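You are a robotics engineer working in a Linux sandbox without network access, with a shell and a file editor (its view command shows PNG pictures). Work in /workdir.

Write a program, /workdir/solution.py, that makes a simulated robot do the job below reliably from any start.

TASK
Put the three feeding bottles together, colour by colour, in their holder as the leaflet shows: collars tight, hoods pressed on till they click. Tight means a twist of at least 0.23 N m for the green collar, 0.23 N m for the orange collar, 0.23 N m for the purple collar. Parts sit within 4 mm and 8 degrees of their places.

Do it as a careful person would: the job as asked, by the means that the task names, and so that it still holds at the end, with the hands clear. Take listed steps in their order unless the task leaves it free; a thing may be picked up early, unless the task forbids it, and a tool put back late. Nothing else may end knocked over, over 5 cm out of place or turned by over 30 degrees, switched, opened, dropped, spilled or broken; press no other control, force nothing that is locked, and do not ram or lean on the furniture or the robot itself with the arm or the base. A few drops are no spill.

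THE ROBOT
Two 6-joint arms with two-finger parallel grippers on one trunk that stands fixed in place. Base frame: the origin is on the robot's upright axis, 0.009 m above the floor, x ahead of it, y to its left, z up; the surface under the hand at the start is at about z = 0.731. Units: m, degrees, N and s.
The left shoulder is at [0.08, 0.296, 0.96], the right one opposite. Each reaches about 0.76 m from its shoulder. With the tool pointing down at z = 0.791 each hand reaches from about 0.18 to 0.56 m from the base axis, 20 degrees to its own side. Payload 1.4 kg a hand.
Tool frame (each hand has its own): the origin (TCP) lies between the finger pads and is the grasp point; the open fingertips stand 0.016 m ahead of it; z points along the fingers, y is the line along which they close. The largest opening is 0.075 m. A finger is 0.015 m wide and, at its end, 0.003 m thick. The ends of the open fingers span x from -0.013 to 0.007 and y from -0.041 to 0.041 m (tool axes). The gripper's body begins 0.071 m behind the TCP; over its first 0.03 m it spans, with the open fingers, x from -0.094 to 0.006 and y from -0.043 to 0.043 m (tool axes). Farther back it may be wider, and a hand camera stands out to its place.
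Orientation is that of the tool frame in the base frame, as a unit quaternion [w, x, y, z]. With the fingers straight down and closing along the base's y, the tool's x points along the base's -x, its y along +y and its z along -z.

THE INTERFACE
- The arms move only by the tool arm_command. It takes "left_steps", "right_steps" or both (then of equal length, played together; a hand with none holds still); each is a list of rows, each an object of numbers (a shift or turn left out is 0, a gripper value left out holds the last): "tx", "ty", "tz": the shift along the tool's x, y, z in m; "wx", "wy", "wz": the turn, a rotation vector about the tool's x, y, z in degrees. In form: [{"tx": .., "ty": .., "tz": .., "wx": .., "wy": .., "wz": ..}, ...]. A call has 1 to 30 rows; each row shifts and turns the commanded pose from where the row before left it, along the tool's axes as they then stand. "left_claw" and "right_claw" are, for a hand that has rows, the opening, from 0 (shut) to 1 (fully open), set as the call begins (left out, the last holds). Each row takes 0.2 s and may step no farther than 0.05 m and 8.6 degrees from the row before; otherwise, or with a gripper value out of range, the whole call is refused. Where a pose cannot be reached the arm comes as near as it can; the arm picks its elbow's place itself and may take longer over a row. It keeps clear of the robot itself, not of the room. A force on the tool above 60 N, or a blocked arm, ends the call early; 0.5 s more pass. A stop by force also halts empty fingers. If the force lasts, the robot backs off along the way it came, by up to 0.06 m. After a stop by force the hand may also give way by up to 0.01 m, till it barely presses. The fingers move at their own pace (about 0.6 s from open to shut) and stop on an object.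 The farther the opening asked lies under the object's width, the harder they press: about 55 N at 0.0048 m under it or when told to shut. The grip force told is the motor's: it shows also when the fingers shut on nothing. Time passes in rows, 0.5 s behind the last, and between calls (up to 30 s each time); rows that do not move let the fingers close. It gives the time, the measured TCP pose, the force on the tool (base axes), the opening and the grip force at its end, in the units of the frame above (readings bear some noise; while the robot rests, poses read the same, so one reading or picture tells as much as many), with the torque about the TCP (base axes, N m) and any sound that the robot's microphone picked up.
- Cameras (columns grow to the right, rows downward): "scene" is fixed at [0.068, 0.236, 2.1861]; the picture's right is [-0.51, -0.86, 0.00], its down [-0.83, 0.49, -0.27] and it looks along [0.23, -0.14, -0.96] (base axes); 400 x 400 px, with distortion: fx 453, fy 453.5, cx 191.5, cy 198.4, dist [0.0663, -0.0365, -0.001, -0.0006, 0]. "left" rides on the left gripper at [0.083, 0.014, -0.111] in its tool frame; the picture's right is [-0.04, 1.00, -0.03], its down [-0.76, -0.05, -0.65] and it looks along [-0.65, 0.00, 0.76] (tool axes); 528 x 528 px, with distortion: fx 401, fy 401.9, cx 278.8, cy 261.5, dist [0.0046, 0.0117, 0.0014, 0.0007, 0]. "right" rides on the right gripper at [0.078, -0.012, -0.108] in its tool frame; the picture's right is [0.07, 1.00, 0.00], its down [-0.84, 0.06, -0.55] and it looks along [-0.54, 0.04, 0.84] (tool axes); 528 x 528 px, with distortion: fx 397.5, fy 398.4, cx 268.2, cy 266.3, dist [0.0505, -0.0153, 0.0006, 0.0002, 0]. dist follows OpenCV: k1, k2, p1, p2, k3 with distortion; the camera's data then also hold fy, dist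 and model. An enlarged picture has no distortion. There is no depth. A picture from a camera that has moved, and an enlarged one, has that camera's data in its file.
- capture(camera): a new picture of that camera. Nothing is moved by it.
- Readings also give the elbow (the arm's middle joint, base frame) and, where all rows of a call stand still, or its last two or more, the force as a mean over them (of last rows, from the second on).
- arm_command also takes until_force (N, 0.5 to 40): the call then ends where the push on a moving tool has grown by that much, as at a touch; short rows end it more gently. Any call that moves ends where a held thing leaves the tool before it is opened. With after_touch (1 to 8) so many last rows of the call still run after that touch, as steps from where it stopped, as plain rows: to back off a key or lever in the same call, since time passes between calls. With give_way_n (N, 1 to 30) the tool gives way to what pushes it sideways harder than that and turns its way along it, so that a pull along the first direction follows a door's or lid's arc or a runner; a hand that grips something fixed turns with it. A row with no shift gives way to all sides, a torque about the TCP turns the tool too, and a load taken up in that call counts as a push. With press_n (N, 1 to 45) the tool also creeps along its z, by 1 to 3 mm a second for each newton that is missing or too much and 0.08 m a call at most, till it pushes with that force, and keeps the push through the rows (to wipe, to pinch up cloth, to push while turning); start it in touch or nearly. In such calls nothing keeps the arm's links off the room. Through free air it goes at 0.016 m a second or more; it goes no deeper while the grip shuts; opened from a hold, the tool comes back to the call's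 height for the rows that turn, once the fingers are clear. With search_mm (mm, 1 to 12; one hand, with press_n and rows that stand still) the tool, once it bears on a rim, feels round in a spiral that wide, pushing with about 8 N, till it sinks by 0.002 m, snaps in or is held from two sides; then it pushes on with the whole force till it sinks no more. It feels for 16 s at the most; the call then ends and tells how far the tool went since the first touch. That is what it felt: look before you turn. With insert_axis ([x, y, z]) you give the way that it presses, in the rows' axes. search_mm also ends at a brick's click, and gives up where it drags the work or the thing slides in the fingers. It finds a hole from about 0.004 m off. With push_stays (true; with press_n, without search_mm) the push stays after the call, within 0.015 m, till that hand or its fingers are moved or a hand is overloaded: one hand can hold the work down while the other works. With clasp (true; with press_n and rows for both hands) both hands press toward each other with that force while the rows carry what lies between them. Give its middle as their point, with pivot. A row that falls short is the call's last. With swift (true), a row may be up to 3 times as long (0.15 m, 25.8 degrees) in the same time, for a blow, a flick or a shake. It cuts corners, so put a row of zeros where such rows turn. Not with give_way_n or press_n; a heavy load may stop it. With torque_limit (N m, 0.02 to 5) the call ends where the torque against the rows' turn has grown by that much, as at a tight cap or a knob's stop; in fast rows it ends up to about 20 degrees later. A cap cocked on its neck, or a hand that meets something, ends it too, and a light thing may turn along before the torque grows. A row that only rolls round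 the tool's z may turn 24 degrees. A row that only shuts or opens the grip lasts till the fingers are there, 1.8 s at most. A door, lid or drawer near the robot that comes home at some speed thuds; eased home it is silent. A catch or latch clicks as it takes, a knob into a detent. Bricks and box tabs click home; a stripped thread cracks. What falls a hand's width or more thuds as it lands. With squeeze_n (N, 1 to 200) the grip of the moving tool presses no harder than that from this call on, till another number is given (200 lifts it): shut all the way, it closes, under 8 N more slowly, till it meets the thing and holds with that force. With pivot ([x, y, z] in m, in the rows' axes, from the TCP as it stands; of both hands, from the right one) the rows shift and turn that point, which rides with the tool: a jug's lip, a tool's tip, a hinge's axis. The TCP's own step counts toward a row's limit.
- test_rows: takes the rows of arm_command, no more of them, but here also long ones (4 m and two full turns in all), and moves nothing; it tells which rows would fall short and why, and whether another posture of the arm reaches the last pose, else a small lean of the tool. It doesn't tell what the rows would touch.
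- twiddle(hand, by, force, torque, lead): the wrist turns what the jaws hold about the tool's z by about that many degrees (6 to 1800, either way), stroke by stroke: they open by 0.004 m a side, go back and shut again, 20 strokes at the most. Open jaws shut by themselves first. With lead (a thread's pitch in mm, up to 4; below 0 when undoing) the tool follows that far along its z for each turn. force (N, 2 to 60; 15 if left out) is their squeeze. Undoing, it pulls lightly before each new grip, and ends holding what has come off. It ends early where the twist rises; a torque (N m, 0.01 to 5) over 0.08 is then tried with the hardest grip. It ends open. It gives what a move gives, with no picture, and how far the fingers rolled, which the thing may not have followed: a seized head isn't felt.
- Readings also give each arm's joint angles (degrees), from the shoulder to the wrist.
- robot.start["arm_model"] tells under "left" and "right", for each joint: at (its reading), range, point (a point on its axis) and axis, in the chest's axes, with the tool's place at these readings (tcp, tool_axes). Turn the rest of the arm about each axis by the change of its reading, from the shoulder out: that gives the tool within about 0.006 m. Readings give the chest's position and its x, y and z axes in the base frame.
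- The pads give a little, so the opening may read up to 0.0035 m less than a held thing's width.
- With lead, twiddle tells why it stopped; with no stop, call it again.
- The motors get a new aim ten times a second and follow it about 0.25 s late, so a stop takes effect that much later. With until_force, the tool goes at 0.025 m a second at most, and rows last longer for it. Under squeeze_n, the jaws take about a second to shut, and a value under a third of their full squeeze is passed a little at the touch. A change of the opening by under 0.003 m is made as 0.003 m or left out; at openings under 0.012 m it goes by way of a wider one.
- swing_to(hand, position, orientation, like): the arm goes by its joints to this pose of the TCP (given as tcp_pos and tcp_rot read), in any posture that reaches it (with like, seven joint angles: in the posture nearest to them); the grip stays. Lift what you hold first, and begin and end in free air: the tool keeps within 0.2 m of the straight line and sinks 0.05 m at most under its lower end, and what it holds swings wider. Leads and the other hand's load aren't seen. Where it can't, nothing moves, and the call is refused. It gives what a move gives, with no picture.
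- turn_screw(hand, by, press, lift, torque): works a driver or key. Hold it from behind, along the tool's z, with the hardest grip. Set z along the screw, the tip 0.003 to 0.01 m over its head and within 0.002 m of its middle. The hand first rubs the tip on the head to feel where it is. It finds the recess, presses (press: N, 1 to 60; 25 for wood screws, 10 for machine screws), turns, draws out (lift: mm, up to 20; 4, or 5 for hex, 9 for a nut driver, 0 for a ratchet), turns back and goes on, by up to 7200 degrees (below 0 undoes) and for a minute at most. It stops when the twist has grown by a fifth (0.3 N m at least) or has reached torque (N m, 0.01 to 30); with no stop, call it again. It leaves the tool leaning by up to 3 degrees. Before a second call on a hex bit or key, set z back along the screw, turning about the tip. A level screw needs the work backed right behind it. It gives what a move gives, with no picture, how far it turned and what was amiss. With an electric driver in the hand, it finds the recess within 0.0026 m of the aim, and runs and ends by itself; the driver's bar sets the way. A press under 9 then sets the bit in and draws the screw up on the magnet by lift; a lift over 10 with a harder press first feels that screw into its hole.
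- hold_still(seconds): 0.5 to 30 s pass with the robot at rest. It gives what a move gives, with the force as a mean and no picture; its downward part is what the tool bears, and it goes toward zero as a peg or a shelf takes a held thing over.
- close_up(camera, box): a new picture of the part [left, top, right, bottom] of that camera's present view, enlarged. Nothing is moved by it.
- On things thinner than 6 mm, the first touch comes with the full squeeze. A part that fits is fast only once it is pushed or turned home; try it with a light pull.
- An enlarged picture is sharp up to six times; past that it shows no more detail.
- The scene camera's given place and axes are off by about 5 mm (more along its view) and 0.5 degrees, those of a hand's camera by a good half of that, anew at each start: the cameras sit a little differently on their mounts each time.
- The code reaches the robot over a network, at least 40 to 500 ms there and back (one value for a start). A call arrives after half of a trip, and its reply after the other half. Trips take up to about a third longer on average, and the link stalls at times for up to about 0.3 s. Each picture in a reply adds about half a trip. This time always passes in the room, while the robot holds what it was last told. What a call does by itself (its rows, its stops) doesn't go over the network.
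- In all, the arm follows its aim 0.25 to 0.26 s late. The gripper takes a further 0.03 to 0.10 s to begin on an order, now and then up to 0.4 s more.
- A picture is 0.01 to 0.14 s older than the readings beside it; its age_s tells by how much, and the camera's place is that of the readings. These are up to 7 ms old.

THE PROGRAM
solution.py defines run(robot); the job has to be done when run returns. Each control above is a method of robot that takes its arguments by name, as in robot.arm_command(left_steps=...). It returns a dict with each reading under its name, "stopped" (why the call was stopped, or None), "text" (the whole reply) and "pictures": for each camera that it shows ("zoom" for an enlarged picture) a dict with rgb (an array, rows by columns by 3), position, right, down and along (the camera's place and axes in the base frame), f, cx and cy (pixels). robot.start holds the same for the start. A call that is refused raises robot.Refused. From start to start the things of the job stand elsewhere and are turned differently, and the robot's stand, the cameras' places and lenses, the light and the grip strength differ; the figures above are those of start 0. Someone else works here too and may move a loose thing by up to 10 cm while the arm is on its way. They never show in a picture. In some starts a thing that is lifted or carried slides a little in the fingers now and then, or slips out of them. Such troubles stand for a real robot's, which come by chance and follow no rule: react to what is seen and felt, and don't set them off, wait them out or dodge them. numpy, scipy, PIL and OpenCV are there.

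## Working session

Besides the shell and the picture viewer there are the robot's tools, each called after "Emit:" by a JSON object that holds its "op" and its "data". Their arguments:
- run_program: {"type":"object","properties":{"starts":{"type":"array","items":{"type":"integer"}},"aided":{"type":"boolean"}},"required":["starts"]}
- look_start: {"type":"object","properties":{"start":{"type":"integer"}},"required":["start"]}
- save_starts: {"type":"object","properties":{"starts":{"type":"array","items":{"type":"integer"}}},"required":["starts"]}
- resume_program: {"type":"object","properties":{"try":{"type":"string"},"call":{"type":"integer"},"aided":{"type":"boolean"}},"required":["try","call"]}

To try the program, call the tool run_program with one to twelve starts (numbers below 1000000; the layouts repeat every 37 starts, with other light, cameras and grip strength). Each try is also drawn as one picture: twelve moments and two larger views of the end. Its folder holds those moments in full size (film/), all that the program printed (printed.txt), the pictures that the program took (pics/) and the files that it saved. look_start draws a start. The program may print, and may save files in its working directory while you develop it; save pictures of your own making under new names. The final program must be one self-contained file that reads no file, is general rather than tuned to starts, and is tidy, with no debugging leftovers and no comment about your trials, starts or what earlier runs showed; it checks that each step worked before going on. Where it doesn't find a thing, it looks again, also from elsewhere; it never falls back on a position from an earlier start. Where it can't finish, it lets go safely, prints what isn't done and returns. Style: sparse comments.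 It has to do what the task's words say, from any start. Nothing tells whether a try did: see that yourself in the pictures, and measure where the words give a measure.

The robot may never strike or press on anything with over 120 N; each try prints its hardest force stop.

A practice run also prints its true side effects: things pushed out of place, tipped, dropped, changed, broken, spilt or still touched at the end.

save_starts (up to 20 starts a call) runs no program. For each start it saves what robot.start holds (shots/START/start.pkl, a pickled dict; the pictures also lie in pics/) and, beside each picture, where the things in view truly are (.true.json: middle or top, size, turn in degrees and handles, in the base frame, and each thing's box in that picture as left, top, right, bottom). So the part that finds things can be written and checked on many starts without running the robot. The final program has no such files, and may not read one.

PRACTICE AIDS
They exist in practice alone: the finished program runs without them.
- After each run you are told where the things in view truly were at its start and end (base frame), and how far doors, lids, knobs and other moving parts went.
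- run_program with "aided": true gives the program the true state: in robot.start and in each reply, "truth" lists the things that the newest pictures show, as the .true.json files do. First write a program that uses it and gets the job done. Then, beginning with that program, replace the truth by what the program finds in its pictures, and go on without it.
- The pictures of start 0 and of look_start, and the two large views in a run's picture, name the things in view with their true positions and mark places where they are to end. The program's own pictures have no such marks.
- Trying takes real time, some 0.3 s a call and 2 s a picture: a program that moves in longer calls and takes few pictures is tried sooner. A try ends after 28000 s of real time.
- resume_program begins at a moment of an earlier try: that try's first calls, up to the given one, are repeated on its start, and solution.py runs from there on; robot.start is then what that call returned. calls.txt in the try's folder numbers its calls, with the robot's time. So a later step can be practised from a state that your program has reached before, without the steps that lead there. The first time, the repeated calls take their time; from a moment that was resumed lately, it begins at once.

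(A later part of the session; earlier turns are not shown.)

```bash
cd /workdir; cat src/e_look.py; cat dev/hooks.py
```

```text
# ---------------------------------------------------------------- looking and getting about

class Load:
    """A thing in a hand, and its pose T in the tool frame."""

    def __init__(self, thing, T):
        self.thing, self.T = thing, T


class Cell:
    """The two arms in their surroundings."""

    def __init__(self, robot):
        self.robot, self.world = robot, World()
        self.arms = self.left, self.right = Arm(robot, "left"), Arm(robot, "right")
        self.parts = {kind: [Thing(kind, "cream" if kind == "nipple" else c) for c in COLOURS] for kind in SHAPES}
        self.stacks = [[ring] for ring in self.parts["ring"]]
        self.surveyed = 100

    def other(self, arm):
        return self.right if arm is self.left else self.left

    def balls(self, arm, T, opening, load=None):
        own = hand_balls(opening)
        if load:
            shape, s = load.thing.shape, self.world.scale
            rim = [(shape.radius * np.cos(a), shape.radius * np.sin(a), z) for a in np.arange(8) * np.pi / 4
                   for z in (0, shape.height / 2)] + [(0, 0, 0)]
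            own = np.vstack([own, np.c_[apply(load.T, np.array(rim) * s), np.full(len(rim), 0.002)]])
        X = own[:, :3] @ np.swapaxes(T[..., :3, :3], -1, -2) + T[..., None, :3, 3]
        hand = np.concatenate([X, np.broadcast_to(own[:, 3:], X.shape[:-1] + (1,))], -1)
        return np.concatenate([hand, arm_balls(arm.base, inverse(arm.base, T))], -2)

    def clearance(self, arm, T, opening=OPEN, ignore=(), load=None):
        return gaps(self.world, self.balls(arm, T, opening, load), ignore).min(-1)

    def routes(self, arm, goal):
        """Joint paths to a posture, the direct one first, then over higher and nearer ways."""
        def lifted(q, up, back):
            for share in (1, 0.7, 0.4, 0.2):
                T = arm.tcp(q)
                T[:3, 3] += share * (UP * up - back * np.r_[np.cos(q[0]), np.sin(q[0]), 0])
                via = inverse(arm.base, T)
                if slack(via) > -12 * DEG:
                    return np.clip(via, LOW, HIGH)
            return q

        yield arm.eased(arm.aim, goal)
        for up, back in ((0.04, 0), (0.08, 0.01), (0.12, 0.03), (0.1, 0.1), (0.18, 0.08), (0.24, 0.14)):
            stops = [arm.aim, lifted(arm.aim, up, back), lifted(goal, up, back), goal]
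            yield [q for a, b in zip(stops, stops[1:]) for q in arm.eased(a, b)]

    def go(self, arm, T, opening=None, ignore=()):
        """Takes the tool through free air to the true pose T."""
        rated = []
        for path in self.routes(arm, arm.cal.joints(T) - arm.droop):
            poses = np.array([arm.cal.tool(q) for q in path])
            gap = self.clearance(arm, poses, max(opening or 0, arm.opening), ignore, arm.load)
            ends = [gap[i] - 0.003 + 0.15 * np.linalg.norm(poses[:, :3, 3] - poses[i, :3, 3], axis=1) for i in (0, -1)]
            spare = (gap - np.minimum(np.minimum(*ends), 0.03)).min()
            if spare >= 0 and arm.allowed(path):
                return arm.travel(path, opening=opening)
            if spare < 0 < gap[2:].min(initial=1):
                rated.append((spare, path))
        for _, path in sorted(rated, key=lambda r: -r[0]):
            if arm.allowed(path):
                log('tight route', _)  #DEV
                return arm.travel(path, opening=opening)
        raise Trouble(f"no free way for the {arm.name} arm")

    def park(self, arm):
        heading = arm.side * 35 * DEG
        T = pose(arm.base + rot(UP * heading) @ [0.24, 0, 0.06], attitude(heading, 10 * DEG))
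        if np.linalg.norm(arm.tool[:3, 3] - T[:3, 3]) > 0.05:
            self.go(arm, T)

    def snap(self, arm):
        view = View(self.world, arm.cal, self.robot.capture(camera=arm.name)["pictures"][arm.name], arm.opening,
                    arm.load)
        if arm.opening > 0.07 and len(arm.cal.tips) < 12:
            arm.cal.note_fingertips(*view.picture.fingertips(arm.cal.given_mount, arm.opening))
        return view

    def look(self, arm, reach=10):
        view = self.snap(arm)
        self.world.register(view, reach)
        del self.world.views[self.surveyed:-24]
        arm.read, arm.play = view.read, view.play.x
        show(view)  #DEV
        return view

    def viewpoint(self, arm, point, distance, turn=0, tilt=15, roll=0):
        """A tool pose whose camera shows the point, as near to the wished distance and attitude as can be."""
        bearing = np.arctan2(*(point - arm.base)[1::-1])
        wishes = np.array([(d, a, b, c) for d in (1, 0.85, 0.7, 1.25) for a in range(-90, 91, 15)
                           for b in range(-15, 51, 5) for c in {roll, roll / 2, 0}])
        mount = arm.cal.mount
        sight = mount[:3, :3] @ unit(np.array([0, -0.3, 1]))
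        T = np.array([pose(point, attitude(bearing + a * DEG, b * DEG, c * DEG))
                      @ pose(-mount[:3, 3] - sight * d * distance) for d, a, b, c in wishes])
        balls = self.balls(arm, T, OPEN)
        low = (balls[..., 2] - balls[..., 3]).min(-1) - self.world.height("tray")
        ok = (slack(arm.cal.joints(T)) > 2 * DEG) & (gaps(self.world, balls).min(-1) > 0.04)
        ok &= low > (0.15 if self.world.bench is not None else np.where(np.hypot(T[:, 0, 3], T[:, 1, 3]) > 0.5, 0.31, 0.2))
        if not ok.any():
            raise Trouble(f"the {arm.name} camera can't be brought to look there")
        cost = (((wishes - [1, turn, tilt, roll]) / [0.15, 30, 15, 40]) ** 2).sum(1)
        return T[np.argmin(np.where(ok, cost, np.inf))]

    def visit(self, arm, *wish, **more):
        try:
            self.go(arm, self.viewpoint(arm, *wish, **more), OPEN)
        except Trouble as trouble:
            log('visit', trouble)  #DEV
            return False
        return True

    def lost(self, things):
        return [t for t in things if t not in self.world.things]

    def sightings(self, view, things):
        found = []
        for thing in {str(t): t for t in things}.values():
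            stack = next((s for s in self.stacks if s[0] is thing), [thing])
            level = "holder" if thing.kind == "ring" else "tray"
            riders = [(t.shape, t.p[2] - thing.p[2]) for t in stack[1:]]
            found += [(thing, view, match, level) for match in self.world.sweep(view, thing, level, riders)]
        return found

    def adopt(self, sightings, things):
        """Enters the likeliest sighting of each lost thing into the map."""
        world = self.world
        spots = [view.standing(t.shape, apply(match.T, t.shape.middle), level)[:3, 3] for t, view, match, level in sightings]
        support = [match.quality + 0.04 * min(3, sum(str(t) == str(like) and flat(p, spot) < 0.02 and m.quality > 0.58
                                                     for (t, _, m, _), p in zip(sightings, spots)))
                   for (like, _, match, _), spot in zip(sightings, spots)]
        for i in np.argsort(support)[::-1]:
            like, view, match, level = sightings[i]
            thing = next((t for t in self.lost(things) if str(t) == str(like)), None)
            apart = all(flat(t.p, spots[i]) > 0.8 * (t.shape.radius + like.shape.radius) for t in world.things)
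            if thing and apart and support[i] > 0.73:
                world.put(thing, pose(spots[i]), level)
                view.matches[thing] = match
                log('adopt', thing, thing.p, match.quality, support[i])  #DEV
        world.adjust(3, 5)

    def scan(self, arm, things):
        """Looks over the arm's side of the table till the things are found."""
        views, sightings = [], []
        for bearing, far, turn in ((0, 0.3, 0), (-40, 0.38, 0), (-5, 0.45, 0), (-10, 0.2, 0), (-45, 0.55, 0),
                                   (30, 0.27, 0), (-40, 0.22, 0), (15, 0.5, 0), (5, 0.22, 60), (-20, 0.6, 0),
                                   (0, 0.42, 45), (-30, 0.45, -45)):
            point = np.r_[(arm.base + rot(UP * bearing * arm.side * DEG) @ [far, 0, 0])[:2], self.world.height("tray")]
            if not self.visit(arm, point, 0.45, turn, 0):
                continue
            views.append(self.look(arm, 16 if any(v.matches for v in self.world.views if v.cal is arm.cal) else 40))
            sightings += self.sightings(views[-1], self.lost(things))
            self.adopt(sightings, things)
            if not self.lost(things) and sum(t.kind == "ring" for v in views for t in v.matches) >= 3:
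                return
        raise Trouble("not found: " + ", ".join(map(str, self.lost(things) or ["the holder"])))

    def calibrate(self, arm, things):
        """Looks at known things in very different postures, which brings out the arm's errors."""
        wishes = ((0.3, 45, 20, 0), (0.28, -45, 25, 0), (0.26, 0, 5, -60), (0.28, 0, 10, 60), (0.25, 0, 40, 0))
        for wish, group in zip(wishes, [things] * 3 + [self.parts["ring"]] * 2):
            if self.visit(arm, np.mean([t.middle for t in group], 0), *wish):
                self.look(arm, 16)
        for view in [v for v in self.world.views if v.cal is arm.cal]:
            self.world.register(view)

    def survey(self):
        world, parts = self.world, self.parts
        for arm in self.arms:
            arm.anchor()
        for arm, things in ((self.left, parts["bottle"] + parts["nipple"]), (self.right, parts["collar"] + parts["hood"])):
            self.park(self.other(arm))
            self.scan(arm, parts["ring"] + things)
            centre = parts["ring"][1].p
            world.bench = pose(centre, rot(UP * 0.7 * np.arctan2(centre[1], centre[0])))
            self.calibrate(arm, things)
        left, right = (np.median([t.p for t in parts[kind]], 0) for kind in ("nipple", "collar"))
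        world.bench = pose(parts["ring"][1].p, rot(UP * np.arctan2(right[0] - left[0], left[1] - right[1])))
        self.aisle = (left + right) / 2
        self.surveyed = len(world.views)



import pickle, time, io, os, traceback
np.set_printoptions(precision=3, suppress=True, linewidth=220)
_LOG = open('log.txt', 'w'); _R = None
def log(*a):
    print(f'[{_R.n} {_R.clock}]', *[round(float(x), 4) if isinstance(x, (float, np.floating)) else (np.round(x, 1) if isinstance(x, np.ndarray) and np.abs(x).max() > 5 else np.round(x, 2) if isinstance(x, np.ndarray) and (len(x) != 3 or np.abs(x).max() > 1) else x) for x in a], file=_LOG, flush=True)
class Rec:
    def __init__(s, robot):
        s.r, s.n, s.clock, s.calls, s.start, s.Refused = robot, 0, 0, [], robot.start, robot.Refused
        s.truth = robot.start.get('truth'); s.n0 = 0
    def __getattr__(s, name):
        def call(**k):
            s.n += 1
            try: r = getattr(s.r, name)(**k)
            except s.Refused as e:
                log('REFUSED', name, e); s.calls.append((name, k, e.args)); raise
            s.clock = r.get('clock', s.clock); s.truth = r.get('truth') or s.truth
            s.calls.append((name, k, {**r, 'pictures': {c: {**p, 'rgb': None} for c, p in r['pictures'].items()}}))
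            extra = [l for l in r['text'].split('\n') if not l.startswith(('left_', 'right_', 'chest', 'clock', 'taken', 'stops so far')) and 'joints allow' not in l and 'of its own' not in l]
            if (extra or r['stopped']) and (name != 'test_rows' or 'short' in r['text']): log('>>', name, r['stopped'], extra)
            return r
        return call
def show(view):
    view.n = _R.n
    log('view', ' '.join(f'{t.colour[0]}{t.kind[0]}:{m.quality:.2f}' + (f'/{m.miss:.1f}' if t in view.matches else f'!{m.shown:.1f}') for t, m in view.fits.items()), view.play.x / DEG)
def st(arm, tag, T=None):
    t = arm.tool
    log(tag, *(('err', (t[:3, 3] - T[:3, 3]) * 1000, np.round(rotvec(t[:3, :3] @ T[:3, :3].T) / DEG, 1)) if T is not None else ()), 'gap %.3f' % np.linalg.norm((arm.tcp(arm.aim) - arm.tcp(arm.read))[:3, 3]), 'F', arm.force, 'M', arm.moment, 'open', round(arm.opening * 1000, 1), arm.reply[arm.name + '_finger_force'])
def brief(*names):
    out = []
    for x in _R.truth or []:
        if any(n in x['name'] for n in names): out.append(f"{x['name'].split()[-1]} {x['centre'][:2]} z{x['foot_top_z'][0]} yaw{x['yaw']} tilt{x['tilt']} ")
    if out: log('   T', *out)
_KEPT = []
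def keep(cell, arm, thing, T):
    _KEPT.append((_R.n, thing.kind, thing.colour, T, arm.cal.mount, cell.world.scale, np.median(arm.cal.casts[:12], 0), arm.tool)); brief(thing.kind if thing.kind == 'nipple' else thing.colour + (' feed' if thing.kind == 'bottle' else ' ' + thing.kind))
def truths():
    out = []
    for x in _R.truth or []:
        n = x['name'].split(); c = np.array(x['centre'])
        if n[-1] == 'holder':
            a = np.radians(x['yaw']); out += [('ring', col, c + k * .078 * x['size'][0] / .232 * np.array([np.cos(a), np.sin(a), 0]), x) for k, col in zip((-1, 0, 1), COLOURS)]
        else: out.append((n[-1], n[0].replace('silicone', 'cream'), c, x))
    return out
def report(cell):
    w = cell.world; log('scale*232', w.scale * 232, [x['size'][0] for k, c, p, x in truths() if k == 'ring'][:1], 'tray z', w.height('tray'), 'views', len(w.views), [len(v.matches) for v in w.views])
    for a in cell.arms:
        x = a.cal.error.x; log(a.name, 'off', x[:6] / DEG, 'base', x[6:9] * 1000, x[9:12] / DEG, 'sag', x[12:14] / DEG, 'mount', x[14:17] * 1000, x[17:] / DEG, 'tips', len(a.cal.tips), a.cal.error.prior[14:17] * 1000, np.std(a.cal.tips, 0) * 1000)
    for t in w.things:
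        ms = [v.matches[t] for v in w.views if t in v.matches]
        log(t, t.middle, len(ms), np.median([m.quality for m in ms] or [0]), np.median([m.miss for m in ms] or [0]))
class _P(pickle.Pickler):
    def persistent_id(s, o):
        if o is _R: return 'robot'
        if isinstance(o, type) and globals().get(o.__name__) is o and o.__module__ == __name__: return 'class ' + o.__name__
        if isinstance(o, Shape): return 'shape ' + [k for k, v in SHAPES.items() if v is o][0]
class _U(pickle.Unpickler):
    def persistent_load(s, i):
        return _R if i == 'robot' else globals()[i[6:]] if i[0] == 'c' else SHAPES[i[6:]]
def checkpoint(cell, tag):
    for v in cell.world.views[:-1]: v.picture.img = v.picture.free = None; v.picture.slopes = {}
    _P(open(f'ck_{_R.n}_{tag}.pkl', 'wb')).dump((cell, _R.n)); log('CHECKPOINT', tag)
def restore(path):
    cell, _R.n = _U(open(path, 'rb')).load(); _R.n0 = _R.n
    if 'Job' in globals(): cell.__class__ = Job
    for a in cell.arms:
        a.cal.__dict__.setdefault('casts', [])
        if not hasattr(a, 'sent'): a.note(_R.start); a.anchor(); a.droop = np.array([0, .1, .1, .1, 0, 0]) * DEG
    return cell
_run = run
def run(robot):
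    global _R
    _R = Rec(robot); t0 = time.process_time()
    try: (experiment if 'experiment' in globals() else _run)(_R)
    except Exception: log(traceback.format_exc()); print('CRASH')
    finally:
        log('cpu', time.process_time() - t0)
        pickle.dump(_KEPT, open('kept.pkl', 'wb'))
        pickle.dump((robot.start, _R.n0, _R.calls), open('calls.pkl', 'wb'))
```

```bash
cd /workdir; cat src/f_job.py; cat L T; cat dev/lib.py; cat dev/hv.py dev/pm.py
```

```text
# ---------------------------------------------------------------- handling

KINDS = ("bottle", "nipple", "collar", "hood")
GRIP_HEIGHT = {"bottle": 0.092, "nipple": 0.018, "collar": 0.0105, "hood": 0.025}
GRIP_WIDTH = {"bottle": 0.0382, "nipple": 0.0256, "collar": 0.0484, "hood": 0.0481}
SQUEEZE = {"bottle": 35, "nipple": 12, "collar": 200, "hood": 35}
SEAT = {"bottle": 0.0, "nipple": 0.096, "collar": 0.0935, "hood": 0.1024}
HOVER = {"bottle": 0.032, "nipple": 0.016, "collar": 0.054, "hood": 0.045}
SCREWED_DOWN = 0.088
TIGHT = 0.23


class Job(Cell):
    def grip(self, kind, tilt):
        """The pose in the tool frame of a thing that is taken with the fingers leaning by tilt degrees."""
        return inv(pose(UP * GRIP_HEIGHT[kind] * self.world.scale, attitude(0, tilt * DEG)) @ pose(-PAD))

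    def gape(self, thing):
        return min(OPEN, GRIP_WIDTH[thing.kind] * self.world.scale + 0.022)

    def stances(self, arm, thing, held, p, hover, turns):
        """Tool poses that have a thing upright at p, with their joints' room and their clearance."""
        bearing = np.arctan2(*(p - arm.base)[1::-1])
        lead = np.arctan2(*inv(held)[1::-1, 1]) - np.pi / 2
        T = np.array([pose(p, rot(UP * (bearing + a * DEG - lead))) @ inv(held) for a in turns])
        above = np.array([pose(UP * h) @ T for h in (0, hover / 2, hover)])
        ignore = [t for t in self.world.things if t is thing or flat(t.p, p) < 0.01]
        return (T, slack(arm.cal.joints(above)).min(0) / DEG,
                self.clearance(arm, above, self.gape(thing), ignore).min(0))

    def stance(self, arm, thing, held, p):
        turns = np.arange(-100, 101, 10)
        T, room, gap = self.stances(arm, thing, held, p, 0.06, turns)
        cost = (turns / 50) ** 2 + (np.maximum(14 - room, 0) / 5) ** 2 + (np.maximum(0.012 - gap, 0) / 0.003) ** 2
        cost[(room < 0) | (gap < -0.002)] = np.inf
        return cost.min(), T[np.argmin(cost)]

    def plan(self, thing, start, end):
        """The cost, arm and grip of the easiest way to take a thing from one place to another."""
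        options = []
        for arm in self.arms:
            for tilt in range(-5, 56, 5):
                held = self.grip(thing.kind, tilt)
                cost = (tilt / 20) ** 2 + self.stance(arm, thing, held, start)[0]
                options.append((cost + (self.stance(arm, thing, held, end)[0] if cost < np.inf else 0), arm, held))
        return min(options, key=lambda o: o[0])

    def hover(self, arm, thing, held, p, height):
        cost, T = self.stance(arm, thing, held, p)
        log('hover', arm.name, thing, p, cost, arm.cal.joints(T) / DEG)  #DEV
        if cost == np.inf:
            raise Trouble(f"the {arm.name} arm can't get there with the {thing}")
        self.park(self.other(arm))
        self.go(arm, pose(UP * (height + 0.02)) @ T, None if arm.load else self.gape(thing))
        arm.glide(pose(UP * height) @ T, 0.008)
        return (T @ held)[:3, :3]

    def rise(self, arm, height):
        arm.glide(pose(UP * height) @ arm.tool, 0.012)

    def shut(self, arm, thing):
        arm.jaws(0, SQUEEZE[thing.kind])
        width = GRIP_WIDTH[thing.kind] * self.world.scale
        st(arm, f'shut {width:.4f}')  #DEV
        if not width - (0.012 if thing.kind == "nipple" else 0.004) < arm.opening < width + 0.004:
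            arm.jaws(self.gape(thing))
            raise Trouble(f"the {thing} wasn't gripped right")

    def pick(self, arm, thing, held):
        height = (thing.shape.height - GRIP_HEIGHT[thing.kind]) * self.world.scale + 0.025
        R = self.hover(arm, thing, held, thing.p, height)
        if thing not in self.look(arm).matches:
            raise Trouble(f"the {thing} isn't where it was")
        T = pose(thing.p, R) @ inv(held)
        arm.glide(pose(UP * 0.012) @ T, 0.006)
        arm.settle(T)
        self.shut(arm, thing)
        grip = inv(arm.tool) @ pose(thing.p, R)
        self.snap(arm); keep(self, arm, thing, grip)  #DEV
        self.world.remove(thing)
        arm.load = Load(thing, centred(grip))
        self.rise(arm, 0.04)

    def regard_load(self, arm, view):
        """Sees how the thing now lies in the fingers."""
        thing, was, best = arm.load.thing, arm.load.T, (0.0, arm.load.T)
        keep(self, arm, thing, was)  #DEV
        for colour in (None, thing.colour):
            match = view.picture.fit(thing.shape, colour, view.seen(view.tool @ was), lean=0.05)
            T = inv(view.tool) @ view.placed(match.T)
            log('held', thing, colour, match.quality, match.shown, (T[:3, 3] - was[:3, 3]) * 1000, swing(was[:3, 2], T[:3, 2]) / DEG)  #DEV
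            best = max(best, (match.quality, T), key=lambda b: b[0])
        if best[0] > 0.6:
            arm.load = Load(thing, centred(best[1]))

    def lower(self, arm, where, height, marks=()):
        """Brings the load down till it bears on its place, which where() tells, and gives the tool's pose there."""
        thing = arm.load.thing
        R = self.hover(arm, thing, arm.load.T, where(), height + 0.008)
        view = self.look(arm)
        self.regard_load(arm, view)
        if marks and not any(t in view.matches for t in marks):
            raise Trouble(f"the place for the {thing} isn't where it was")
        p = where()
        T = pose(p, R) @ inv(arm.load.T)
        arm.settle(pose(UP * height) @ T, tries=2)
        arm.settle(pose(UP * min(0.022, height / 2)) @ T, tries=2 if thing.kind == "nipple" else 1)
        arm.glide(T, 0.002)
        for size in (0, 0.002, 0.004):
            ring = [size * np.array([np.cos(a), np.sin(a), 0]) for a in np.arange(12 if size else 0) * 0.9]
            path = [arm.aim_for(pose(d) @ T, -4 * UP, p) for d in ring + [np.zeros(3)]]
            arm.follow(arm.shaken(arm.ramp(path[0], 3) + path[1:]))
            st(arm, f'push {size}', T)  #DEV
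            if (arm.tool @ arm.load.T)[2, 3] < p[2] + 0.0018:
                return T
        self.snap(arm)  #DEV
        arm.glide(T)
        self.rise(arm, height)
        raise Trouble(f"the {thing} doesn't go down into its place")

    def release(self, arm, T):
        thing = arm.load.thing
        arm.glide(T)
        arm.jaws(self.gape(thing))
        arm.load = None
        self.rise(arm, (thing.shape.height - GRIP_HEIGHT[thing.kind]) + (0.05 if thing.kind == "collar" else 0.025))

    def spots(self):
        """Free places on the bare table between the trays."""
        bench, z = self.world.bench[:3, :3], self.world.height("table")
        places = [np.r_[(self.aisle + bench @ [ahead, aside, 0])[:2], z]
                  for ahead in (0, -0.025, -0.05) for aside in (0, -0.04, 0.04)]
        return [p for p in places if all(flat(p, t.middle) > 0.09 for t in self.world.things)]

    def set_down(self, arm, p):
        thing = arm.load.thing
        T = self.lower(arm, lambda: p, 0.016)
        self.world.put(thing, pose(p), "table")
        self.release(arm, T)
        self.look(arm)

    def seat(self, stack, kind):
        return stack[:2][-1].p + UP * SEAT[kind] * self.world.scale

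    def fetch(self, stack, kind):
        """Takes up the next part for a stack; if one arm can't do it all, it first goes by way of the table."""
        free = [t for t in self.parts[kind] if t.colour in ("cream", stack[0].colour) and not any(t in s for s in self.stacks)]
        thing, end = min(free, key=lambda t: flat(t.p, self.left.base)), self.seat(stack, kind)
        cost, arm, held = self.plan(thing, thing.p, end)
        log('plan', thing, cost)  #DEV
        if cost > 9:
            ways = [(self.plan(thing, thing.p, p), self.plan(thing, p, end), p) for p in self.spots()]
            first, second, p = min(ways, key=lambda w: w[0][0] + w[1][0])
            log('relay', first[0], second[0], p)  #DEV
            if max(first[0], second[0]) + 3 < cost:
                self.pick(first[1], thing, first[2])
                self.set_down(first[1], p)
                cost, arm, held = self.plan(thing, thing.p, end)
        self.pick(arm, thing, held)
        return arm

    def misfit(self, view, thing):
        """How well a part is seen on its stack, and how far it is off sideways, in height and in lean."""
        match = max((view.picture.fit(thing.shape, colour, view.seen(thing.T), view.others(thing), 0.05, (8, 5, 3, 2))
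                     for colour in (None, thing.colour)), key=lambda m: m.quality)
        T = view.placed(match.T)
        log('misfit', thing, match.quality, match.shown, (T[:3, 3] - thing.p) * 1000, swing(UP, T[:3, 2]) / DEG)  #DEV
        return match.quality, flat(T[:3, 3], thing.p), T[2, 3] - thing.p[2], np.arccos(min(T[2, 2], 1))

    def install(self, stack, kind):
        world = self.world
        arm = next((a for a in self.arms if a.load), None) or self.fetch(stack, kind)
        thing = arm.load.thing
        marks = [t for s in self.stacks for t in s] if kind == "bottle" else stack[:2]
        T = self.lower(arm, lambda: self.seat(stack, kind), HOVER[kind] * world.scale, marks)
        p = self.seat(stack, kind)
        if kind == "hood":
            self.click(arm, T, p)
        if kind == "bottle":
            world.put(thing, pose(p), "holder")
        else:
            world.put(thing, pose(p), carrier=stack[1])
            world.put(stack[1], stack[1].T, "holder")
        stack.append(thing)
        self.release(arm, T)
        self.misfit(self.look(arm), thing)

    def click(self, arm, T, p):
        for force in (10, 16, 24, 32, 40, 48):
            reply = arm.follow(arm.ramp(arm.pressing(T, force), 4))
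            st(arm, f'press {force}', T)  #DEV
            if heard(reply, "snap", "click"):
                break
        arm.follow(arm.ramp(arm.pressing(T, 3), 5))

    def wrench_plan(self, collar, p):
        """The arm, tool pose and range of turns that suit screwing at p."""
        options, turns = [], np.arange(-60, 61, 5)
        for arm in self.arms:
            for tilt in range(0, 51, 5):
                T, room, gap = self.stances(arm, collar, self.grip("collar", tilt), p, 0.01, turns)
                ok = np.r_[False, (room > 8) & (gap > 0.002), False]
                for i, j in np.flatnonzero(np.diff(ok)).reshape(-1, 2):
                    cost = ((tilt - 10) / 15) ** 2 + 200 / (turns[j - 1] - turns[i] + 1) + 30 * flat(p, arm.base)
                    options.append((cost, arm, tilt, turns[j - 1], turns[i]))
        if not options:
            raise Trouble(f"the {collar} is out of reach")
        return min(options, key=lambda o: o[0])[1:]

    def tighten(self, stack):
        world, (ring, bottle, _, collar) = self.world, stack[:4]
        rise = UP * (SCREWED_DOWN - 0.001) * world.scale
        arm, tilt, first, last = self.wrench_plan(collar, bottle.p + rise)
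        log('wrench', arm.name, tilt, first, last, flat(bottle.p, arm.base))  #DEV
        held = self.grip("collar", tilt)
        self.hover(arm, collar, held, bottle.p + rise, 0.06)
        if not any(t in self.look(arm).matches for t in (bottle,)):
            raise Trouble(f"the {bottle} isn't where it was")
        T = self.stances(arm, collar, held, bottle.p + rise, 0, [0])[0][0]
        foot = bottle.p

        def at(turn, lean=0):
            A = turned(T, UP * turn * DEG, foot)
            edge = foot + A[:3, 1] * 0.023
            return pose(UP * 0.023 * np.sin(lean * DEG)) @ turned(A, np.cross(UP, A[:3, 1]) * lean * DEG, foot + UP * 0.012), edge

        def turn(a, b, force, step=7):
            path = [arm.pressing(at(x)[0], force) for x in np.linspace(a, b, int(abs(a - b) / step) + 2)[1:]]
            arm.follow(path)
            st(arm, f'turn {b} f{force}', at(b)[0])  #DEV
            return arm.moment[2]

        arm.glide(pose(UP * 0.03) @ at(first)[0], 0.006)
        total, push = 0, 18
        while total < 1200:
            arm.settle(at(first)[0], 0.002)
            self.shut(arm, collar)
            arm.follow(arm.ramp(arm.pressing(at(first)[0], push), 3))
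            stop = last + (15 if total + first - last > 400 else 0)
            twist = turn(first, stop, push)
            total += first - last
            if stop > last:
                for force in (30, 40, 52):
                    arm.follow(arm.ramp(arm.pressing(at(stop)[0], force), 4))
                twist = min(turn(stop, stop - 8, 52, 3), turn(stop - 8, last, 52, 3))
            arm.follow(arm.ramp(arm.pressing(at(last)[0], 2), 6 if stop > last else 3))
            arm.glide(at(last)[0])
            arm.jaws(self.gape(collar))
            self.snap(arm); brief(str(collar), collar.colour + ' feed', 'holder')  #DEV
            if twist > TIGHT + 0.1:
                break
            arm.follow(arm.shaken([arm.aim_for(at(x)[0]) for x in np.linspace(last, first, int((first - last) / 10) + 2)[1:]])[:-10])
        world.put(collar, pose(bottle.p + UP * SCREWED_DOWN * world.scale), carrier=bottle)
        world.put(bottle, bottle.T, "holder")
        self.rise(arm, 0.06)
        self.misfit(self.look(arm), collar)

    def attempt(self, step, *details):
        for _ in range(2):
            try:
                return step(*details)
            except Trouble as trouble:
                print(trouble)
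                log('TROUBLE', trouble)  #DEV
                checkpoint(self, 'trouble')  #DEV
        raise Trouble("gave up")

    def assemble(self):
        for i, kind in enumerate(KINDS):
            for stack in self.stacks:
                if len(stack) == i + 1:
                    self.attempt(self.install, stack, kind)
            checkpoint(self, kind)  #DEV
            if kind == "collar":
                for stack in self.stacks[::-1]:
                    self.attempt(self.tighten, stack)
                checkpoint(self, 'tight')  #DEV
        for arm in self.arms:
            self.park(arm)


def centred(T):
    """A held thing's pose, brought into the plane midway between the fingers."""
    return pose(T[:3, 3] * [1, 0, 1], rot(swing(T[:3, 2], unit(T[:3, 2] * [1, 0, 1]))) @ T[:3, :3])


def heard(reply, *sounds):
    return any(line.startswith("heard") and sound in line for line in reply["text"].split("\n") for sound in sounds)


def run(robot):
    job = Job(robot)
    job.survey()
    report(job)  #DEV
    checkpoint(job, 'survey')  #DEV
    job.assemble()
#!/bin/bash
cut -c1-260 /workdir/runs/$1/log.txt | sed "s/  */ /g; s/'//g; s/name: //; s/centre: //; s/\[ /[/g; s/ \]/]/g"
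#!/bin/bash
# ./T run from to
./L $1 | awk -v a=$2 -v b=$3 '{n=substr($1,2)+0} n>=a && n<=b' | grep -v "${4:-settle}" | cut -c1-${W:-190}
import sys,glob,pickle,numpy as np
src=''.join(open(f).read() for f in sorted(glob.glob('/workdir/src/*.py')))
exec(src,globals())
np.set_printoptions(precision=3, suppress=True, linewidth=220)
def log(*a): print(*a)
def show(v): pass
class U(pickle.Unpickler):
    def persistent_load(s,i): return None if i=='robot' else globals()[i[6:]] if i[0]=='c' else SHAPES[i[6:]]
def load_ck(p): return U(open(p,'rb')).load()[0]
def tcp_of(r,h):
    w,x,y,z=r[h+'_tcp_rot']; return pose(r[h+'_tcp_pos'],Rotation.from_quat([x,y,z,w]).as_matrix())
from PIL import Image
def captures(d):
    """(call number, hand, pic, opening, truth)"""
    start,n0,calls=pickle.load(open(f'/workdir/runs/{d}/calls.pkl','rb'))
    fs=sorted(f for f in glob.glob(f'/workdir/runs/{d}/pics/*.png') if not f.split('/')[-1].startswith('000'))
    fs=sorted(fs,key=lambda f:int(f.split('/')[-1].split('_')[0]))
    caps=[]; op={h:start.get(h+'_gripper_width',0.075) for h in('left','right')}
    for i,(name,k,r) in enumerate(calls):
        if isinstance(r,dict):
            for h in op: op[h]=r.get(h+'_gripper_width',op[h])
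            if name in('capture','close_up'): caps.append((n0+i+1,k['camera'],list(r['pictures'].values())[0],op.get(k['camera']),r.get('truth')))
    for c,f in zip(caps,fs[len(fs)-len(caps):]): c[2]['rgb']=np.array(Image.open(f).convert('RGB')); c[2]['file']=f
    return start,caps
class Fake:
    def __init__(s,start): s.start=start
def draw(img,picture,m,col=None):
    if len(m.X)==0: return
    px=picture.project(apply(m.T,m.X))*2+0.5
    for p,g in zip(px,m.good): cv2.circle(img,tuple(np.int32(p*8)),8,col or ((0,255,0) if g else (255,0,0)),-1,cv2.LINE_AA,3)
def big(pic): return cv2.resize(np.uint8(pic['rgb'] if isinstance(pic,dict) else pic),None,fx=2,fy=2,interpolation=cv2.INTER_CUBIC)
from lib import *
def kept(d):
    caps={c[0]:c for c in captures(d)[1]}
    for n,kind,colour,T,mount,s,cast,tool in pickle.load(open(f'/workdir/runs/{d}/kept.pkl','rb')):
        _,h,pic,op,tr=caps[n]; P=Picture(pic,mount,op,cast); S=inv(mount)@T; S[:3,3]/=s
        yield n,kind,colour,T,mount,s,P,S,pic,op
if __name__=='__main__':
    tiles=[]
    for d in sys.argv[2:]:
        for n,kind,colour,T,mount,s,P,S,pic,op in kept(d):
            if kind!=sys.argv[1]: continue
            m=P.fit(SHAPES[kind],None,S,lean=.05); im=big(np.clip(255*(pic['rgb']/255.)**.6,0,255)); draw(im,P,m)
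            cs,_=cv2.findContours(cv2.resize(P.free,None,fx=2,fy=2),cv2.RETR_LIST,cv2.CHAIN_APPROX_NONE); cv2.drawContours(im,cs,-1,(0,0,255),1)
            c=np.int32(P.project(apply(S,SHAPES[kind].middle))*2); im=im[c[1]-200:c[1]+200,c[0]-170:c[0]+170].copy(); cv2.putText(im,f'{d[-2:]} {n} {m.quality:.2f}',(4,14),0,.5,(255,255,0),1); tiles.append(im)
    tiles+=[tiles[0]*0]*(-len(tiles)%6)
    Image.fromarray(np.vstack([np.hstack(tiles[i:i+6]) for i in range(0,len(tiles),6)])).save('/workdir/tmp/a.png')
# pm.py cols run:call ...
from lib import *
cols=int(sys.argv[1]); tiles=[]; C={}
for a in sys.argv[2:]:
    d,ns=a.split(':')
    if d not in C: C[d]={c[0]:c for c in captures(d)[1]}
    for n in ns.split(','):
        for k in ([k for k in C[d] if int(n.split('-')[0])<=k<=int(n.split('-')[-1])]):
            im=C[d][k][2]['rgb'].copy(); im=cv2.resize(im,(400,400),interpolation=cv2.INTER_AREA); cv2.putText(im,f'{d} {k}',(4,392),0,.55,(255,255,0),1); tiles.append(im)
tiles+=[tiles[0]*0]*(-len(tiles)%cols)
Image.fromarray(np.vstack([np.hstack(tiles[i:i+cols]) for i in range(0,len(tiles),cols)])).save('/workdir/tmp/a.png')
```

View /workdir/start0/pics/000_scene.png

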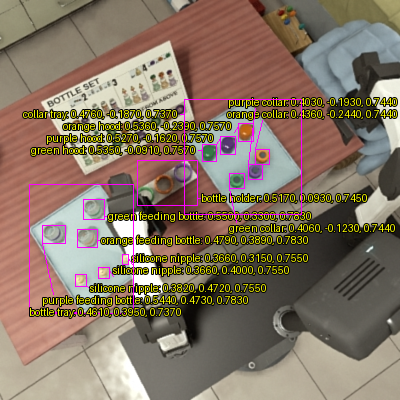

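```bash
cd /workdir; for s in 20 19 0; do echo == $s; ./T 024_start$s 0 45 "settle\|>>" | head -42; done
```

```text
== 20
[7 7.1] view [0. 0. 0. 0. 0. 0.]
[7 7.1] adopt nipple [0.321 0.418 0.745] 0.9327 0.9727
[7 7.1] adopt purple ring [0.513 0.148 0.749] 0.899 0.939
[7 7.1] adopt nipple [0.301 0.465 0.745] 0.853 0.893
[7 7.1] adopt purple bottle [0.401 0.516 0.745] 0.8137 0.8537
[7 7.1] adopt orange ring [0.494 0.218 0.749] 0.797 0.837
[7 7.1] adopt green ring [0.476 0.289 0.749] 0.7745 0.8145
[10 11.7] view pr:0.83/0.2 or:0.85/0.2 [-0.02 0. 0. 0.01 0. -0.01]
[10 11.7] adopt orange bottle [0.482 0.217 0.74] 0.6817 0.7617
[13 15.6] view pr:0.86/0.3 or:0.88/0.2 gr:0.84/0.2 ob:0.15!1.0 [-0.1 0.01 0.01 0.02 -0.01 -0.02]
[16 19.0] view cn:0.93/0.2 pr:0.88/0.3 cn:0.93/0.5 or:0.77/0.3 gr:0.79/0.2 ob:0.29!1.0 [0.08 -0.02 -0.01 -0.02 -0.03 0.04]
[19 23.4] view pr:0.96/0.2 [0.04 -0.01 -0.01 -0.01 0.03 -0.]
[22 28.7] view cn:0.95/0.3 cn:0.94/0.3 pb:0.77/0.3 or:0.81/0.2 gr:0.74/0.2 [-0.11 0. -0. -0.02 0.04 -0.04]
[22 28.7] adopt green bottle [0.5 0.6 0.741] 0.7509 0.7909
[25 33.9] view or:0.00!0.0 ob:0.76/0.7 [-0.21 -0.12 -0.12 -0.21 0.09 -0.08]
[28 38.8] view pb:0.68/0.9 or:0.81/0.2 gr:0.82/0.2 ob:0.32!1.0 gb:0.84/0.3 [-0.16 0.05 0.04 0.04 -0.07 -0.02]
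[31 42.8] view cn:0.95/0.3 cn:0.90/0.4 pb:0.69/0.3 or:0.00!0.0 gr:0.81/0.2 ob:0.69/1.0 [0.12 0.06 0.06 0.04 0.1 0.02]
[31 42.8] adopt nipple [0.325 0.575 0.74] 0.8961 0.9361
[34 46.4] view cn:0.95/0.2 cn:0.93/0.2 pb:0.78/0.3 gb:0.74/0.3 cn:0.97/0.2 [-0.05 0.03 0.02 0.02 -0.11 0.04]
[37 52.0] view cn:0.95/0.3 cn:0.92/0.2 pb:0.89/0.3 gr:0.88/0.3 gb:0.89/0.2 [-0.01 -0.06 -0.03 -0.05 0.01 -0.04]
[40 58.4] view cn:0.74/0.2 cn:0.86/0.2 pb:0.72/0.3 gb:0.87/0.3 [0.2 -0.06 -0.05 -0.04 0.03 0.04]
[44 67.3] view pr:0.70/0.4 or:0.90/0.2 gr:0.62/0.2 ob:0.24!1.0 [0.12 0. -0. 0. -0.03 0.06]
 File "solution.py", line 1385, in run
 try: (experiment if experiment in globals() else _run)(_R)
 ~~~~~~~~~~~~~~~~~~~~~~~~~~~~~~~~~~~~~~~~~~~~~~~~~~~^^^^
 File "solution.py", line 1311, in run
 job.assemble()
 ~~~~~~~~~~~~^^
 File "solution.py", line 1287, in assemble
 self.attempt(self.install, stack, kind)
 ~~~~~~~~~~~~^^^^^^^^^^^^^^^^^^^^^^^^^^^
 File "solution.py", line 1281, in attempt
 raise Trouble("gave up")
<run_path>.Trouble: gave up

== 19
[7 7.1] view [0. 0. 0. 0. 0. 0.]
[7 7.1] adopt nipple [0.424 0.143 0.745] 0.9639 1.0439
[7 7.1] adopt green ring [0.521 0.033 0.749] 0.9375 1.0175
[7 7.1] adopt nipple [0.454 0.308 0.745] 0.9661 1.0061
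[7 7.1] adopt orange bottle [0.59 0.26 0.745] 0.8704 0.9104
[7 7.1] adopt purple bottle [0.519 0.202 0.745] 0.8513 0.8913
[7 7.1] adopt nipple [0.44 0.231 0.745] 0.8214 0.8614
[10 11.8] view cn:0.98/0.3 gr:0.86/0.2 pb:1.00/0.3 cn:0.94/0.4 [0.08 -0. 0. 0. -0. 0.02]
[10 11.8] adopt orange ring [0.604 -0.092 0.75] 0.9339 1.0139
[10 11.8] adopt purple ring [0.602 -0.173 0.75] 0.922 0.962
[13 16.0] view cn:0.99/0.4 gr:0.90/0.2 cn:0.94/0.3 ob:0.88/0.2 pb:0.85/0.2 cn:0.95/0.4 or:0.97/0.2 [-0.11 -0.02 -0. 0.01 -0.12 -0.01]
[13 16.0] adopt green bottle [0.558 0.017 0.735] 0.7126 0.7926
[16 20.2] view cn:0.90/0.3 ob:0.86/0.2 pb:0.86/0.2 cn:0.99/0.2 gb:0.00!0.4 [0.09 0.01 0.01 0.01 0.05 -0.]
[19 25.8] view cn:0.89/0.5 gr:0.93/0.2 ob:0.97/0.2 pb:0.90/0.2 cn:0.97/0.2 or:0.81!0.2 gb:0.34!0.5 [-0.09 -0. -0.01 -0.02 -0.05 -0.02]
[22 33.2] view cn:0.92/0.3 pb:0.75/0.2 cn:0.95/0.2 [0.51 0.07 -0.01 -0.1 0.11 0.03]
[26 42.7] view gr:0.90/0.1 or:0.96/0.2 pr:0.86/0.2 gb:0.00!0.6 [0.06 -0.01 0. 0.02 0. -0.01]
[26 42.7] visit the left camera cant be brought to look there
[31 53.6] view gr:0.82/0.2 pr:0.85/0.2 gb:0.18!0.5 [0. 0. 0. 0. -0. 0.]
[31 53.6] adopt purple collar [0.433 -0.492 0.734] 0.9673 1.0073
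[31 53.6] adopt orange collar [0.415 -0.429 0.734] 0.9524 0.9924
[31 53.6] adopt green collar [0.396 -0.358 0.734] 0.9496 0.9896
[31 53.6] adopt orange hood [0.556 -0.335 0.734] 0.9412 0.9812
[31 53.6] adopt green hood [0.525 -0.402 0.734] 0.9086 0.9486
[34 58.3] view cn:0.90/0.4 gr:0.86/0.2 cn:0.00!0.0 ob:0.72/0.3 pb:0.78/0.2 cn:0.94/0.4 or:0.93/0.1 pr:0.91/0.2 gb:0.12!1.0 [-0.06 0.01 0.01 0.02 -0.03 -0.]
[37 62.0] view gr:0.80/0.2 or:0.93/0.2 pr:0.86/0.2 gb:0.35!0.4 oh:0.79/0.2 gh:0.92/0.3 [0.17 -0.03 0.01 0.07 -0.04 0.09]
[40 65.7] view or:0.88/0.2 pr:0.90/0.2 oc:0.95/0.1 gc:0.93/0.2 oh:0.98/0.2 [-0.03 0. -0.01 -0.04 0.07 -0.02]
[43 70.3] view cn:0.97/0.3 gr:0.82/0.1 cn:0.84/0.3 ob:0.84/0.3 pb:0.79/0.2 cn:0.95/0.3 gb:0.06!1.0 [-0.09 0.01 0.02 0.03 -0.1 0.03]
 File "solution.py", line 1385, in run
 try: (experiment if experiment in globals() else _run)(_R)
 ~~~~~~~~~~~~~~~~~~~~~~~~~~~~~~~~~~~~~~~~~~~~~~~~~~~^^^^
 File "solution.py", line 1311, in run
 job.assemble()
 ~~~~~~~~~~~~^^
 File "solution.py", line 1287, in assemble
 self.attempt(self.install, stack, kind)
 ~~~~~~~~~~~~^^^^^^^^^^^^^^^^^^^^^^^^^^^
 File "solution.py", line 1281, in attempt
 raise Trouble("gave up")
<run_path>.Trouble: gave up

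== 0
[5 4.0] view [0. 0. 0. 0. 0. 0.]
[5 4.0] adopt purple ring [0.494 0.021 0.749] 0.9309 0.9709
[5 4.0] adopt nipple [0.359 0.312 0.745] 0.9163 0.9563
[5 4.0] adopt nipple [0.381 0.463 0.745] 0.913 0.953
[5 4.0] adopt nipple [0.362 0.394 0.745] 0.9035 0.9435
[5 4.0] adopt green bottle [0.534 0.319 0.745] 0.8294 0.9094
[5 4.0] adopt green ring [0.495 0.165 0.749] 0.8144 0.8544
[5 4.0] adopt purple bottle [0.444 0.058 0.745] 0.7318 0.7718
[8 8.5] view pr:0.82!0.2 gr:0.78/0.2 pb:0.33!0.5 [0.01 -0.01 -0. -0. 0.01 0.]
[11 11.9] view pr:0.81/0.2 cn:0.91/0.2 gb:0.86/0.3 gr:0.77/0.2 pb:0.11!1.0 [-0.03 0.01 0.01 0.01 -0.01 0.]
[11 11.9] adopt orange ring [0.513 0.091 0.741] 0.9342 0.9742
[11 11.9] adopt orange bottle [0.474 0.389 0.737] 0.813 0.853
[14 16.2] view cn:0.96/0.2 cn:0.94/0.3 cn:0.97/0.2 gb:0.84/0.3 gr:0.73/0.1 ob:0.79/0.3 [0.08 0.02 0.02 0. -0.02 0.01]
[17 21.5] view pr:0.47!0.3 cn:0.97/0.3 gr:0.86/0.2 or:0.84/0.2 ob:0.83/0.3 [-0.03 0.03 0. -0.03 0.02 -0.01]
[20 27.5] view cn:0.70/0.2 cn:1.00/0.2 cn:0.99/0.2 gb:0.84/0.3 ob:0.79/0.2 [0.11 -0.02 -0.03 -0.05 0.06 -0.02]
[23 35.3] view pr:0.84/0.2 gr:0.47!0.5 pb:0.02!1.0 or:0.93/0.2 [0.05 -0.01 -0. 0. -0.01 0.02]
[26 39.4] view pr:0.62!0.2 gr:0.81/0.2 pb:0.21!1.0 or:0.98/0.2 [0.04 0.05 0.04 0.06 -0.01 0.01]
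[31 47.0] view pr:0.92/0.2 [-0. -0. -0. 0. 0. -0.]
[31 47.0] adopt orange hood [0.535 -0.239 0.735] 0.9352 0.9752
[31 47.0] adopt orange collar [0.435 -0.245 0.735] 0.9213 0.9613
[31 47.0] adopt green collar [0.404 -0.124 0.735] 0.888 0.928
[31 47.0] adopt purple collar [0.401 -0.194 0.735] 0.8746 0.9146
[31 47.0] adopt purple hood [0.525 -0.162 0.735] 0.8524 0.8924
[34 51.5] view pr:0.84/0.3 gb:0.84/0.3 gr:0.74/0.2 pb:0.01!1.0 or:0.96/0.2 oh:0.87/0.2 oc:0.95/0.2 gc:0.92/0.2 pc:0.89/0.2 ph:0.90/0.2 [-0.04 0.01 0. 0.01 -0.01 -0.02]
[34 51.5] adopt green hood [0.532 -0.092 0.736] 0.9004 0.9404
[37 55.2] view pr:0.87/0.2 gb:0.87/0.3 gr:0.78/0.2 pb:0.00!0.6 or:0.92/0.3 oh:0.85/0.3 oc:0.89/0.2 gc:0.86/0.2 pc:0.88/0.2 ph:0.77/0.3 gh:0.79/0.4 [-0.03 -0.03 -0.01 0.02 0.01 -0.04]
[40 60.6] view oh:0.82/0.2 oc:0.96/0.2 gc:0.99/0.2 pc:0.93/0.2 ph:0.95/0.2 gh:0.74/0.3 [-0.04 0.04 0.02 0. -0.02 0.05]
[43 66.6] view pr:0.83/0.2 gr:0.75/0.2 pb:0.00!1.0 or:0.79/0.2 oh:0.70/0.4 oc:0.91/0.2 gc:0.78/0.2 pc:0.87/0.2 ph:0.62/0.2 gh:0.89/0.2 [0.07 -0.03 -0.02 -0.02 0.06 0.]
 File "solution.py", line 1385, in run
 try: (experiment if experiment in globals() else _run)(_R)
 ~~~~~~~~~~~~~~~~~~~~~~~~~~~~~~~~~~~~~~~~~~~~~~~~~~~^^^^
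 File "solution.py", line 1311, in run
 job.assemble()
 ~~~~~~~~~~~~^^
 File "solution.py", line 1287, in assemble
 self.attempt(self.install, stack, kind)
 ~~~~~~~~~~~~^^^^^^^^^^^^^^^^^^^^^^^^^^^
 File "solution.py", line 1281, in attempt
 raise Trouble("gave up")
<run_path>.Trouble: gave up
```

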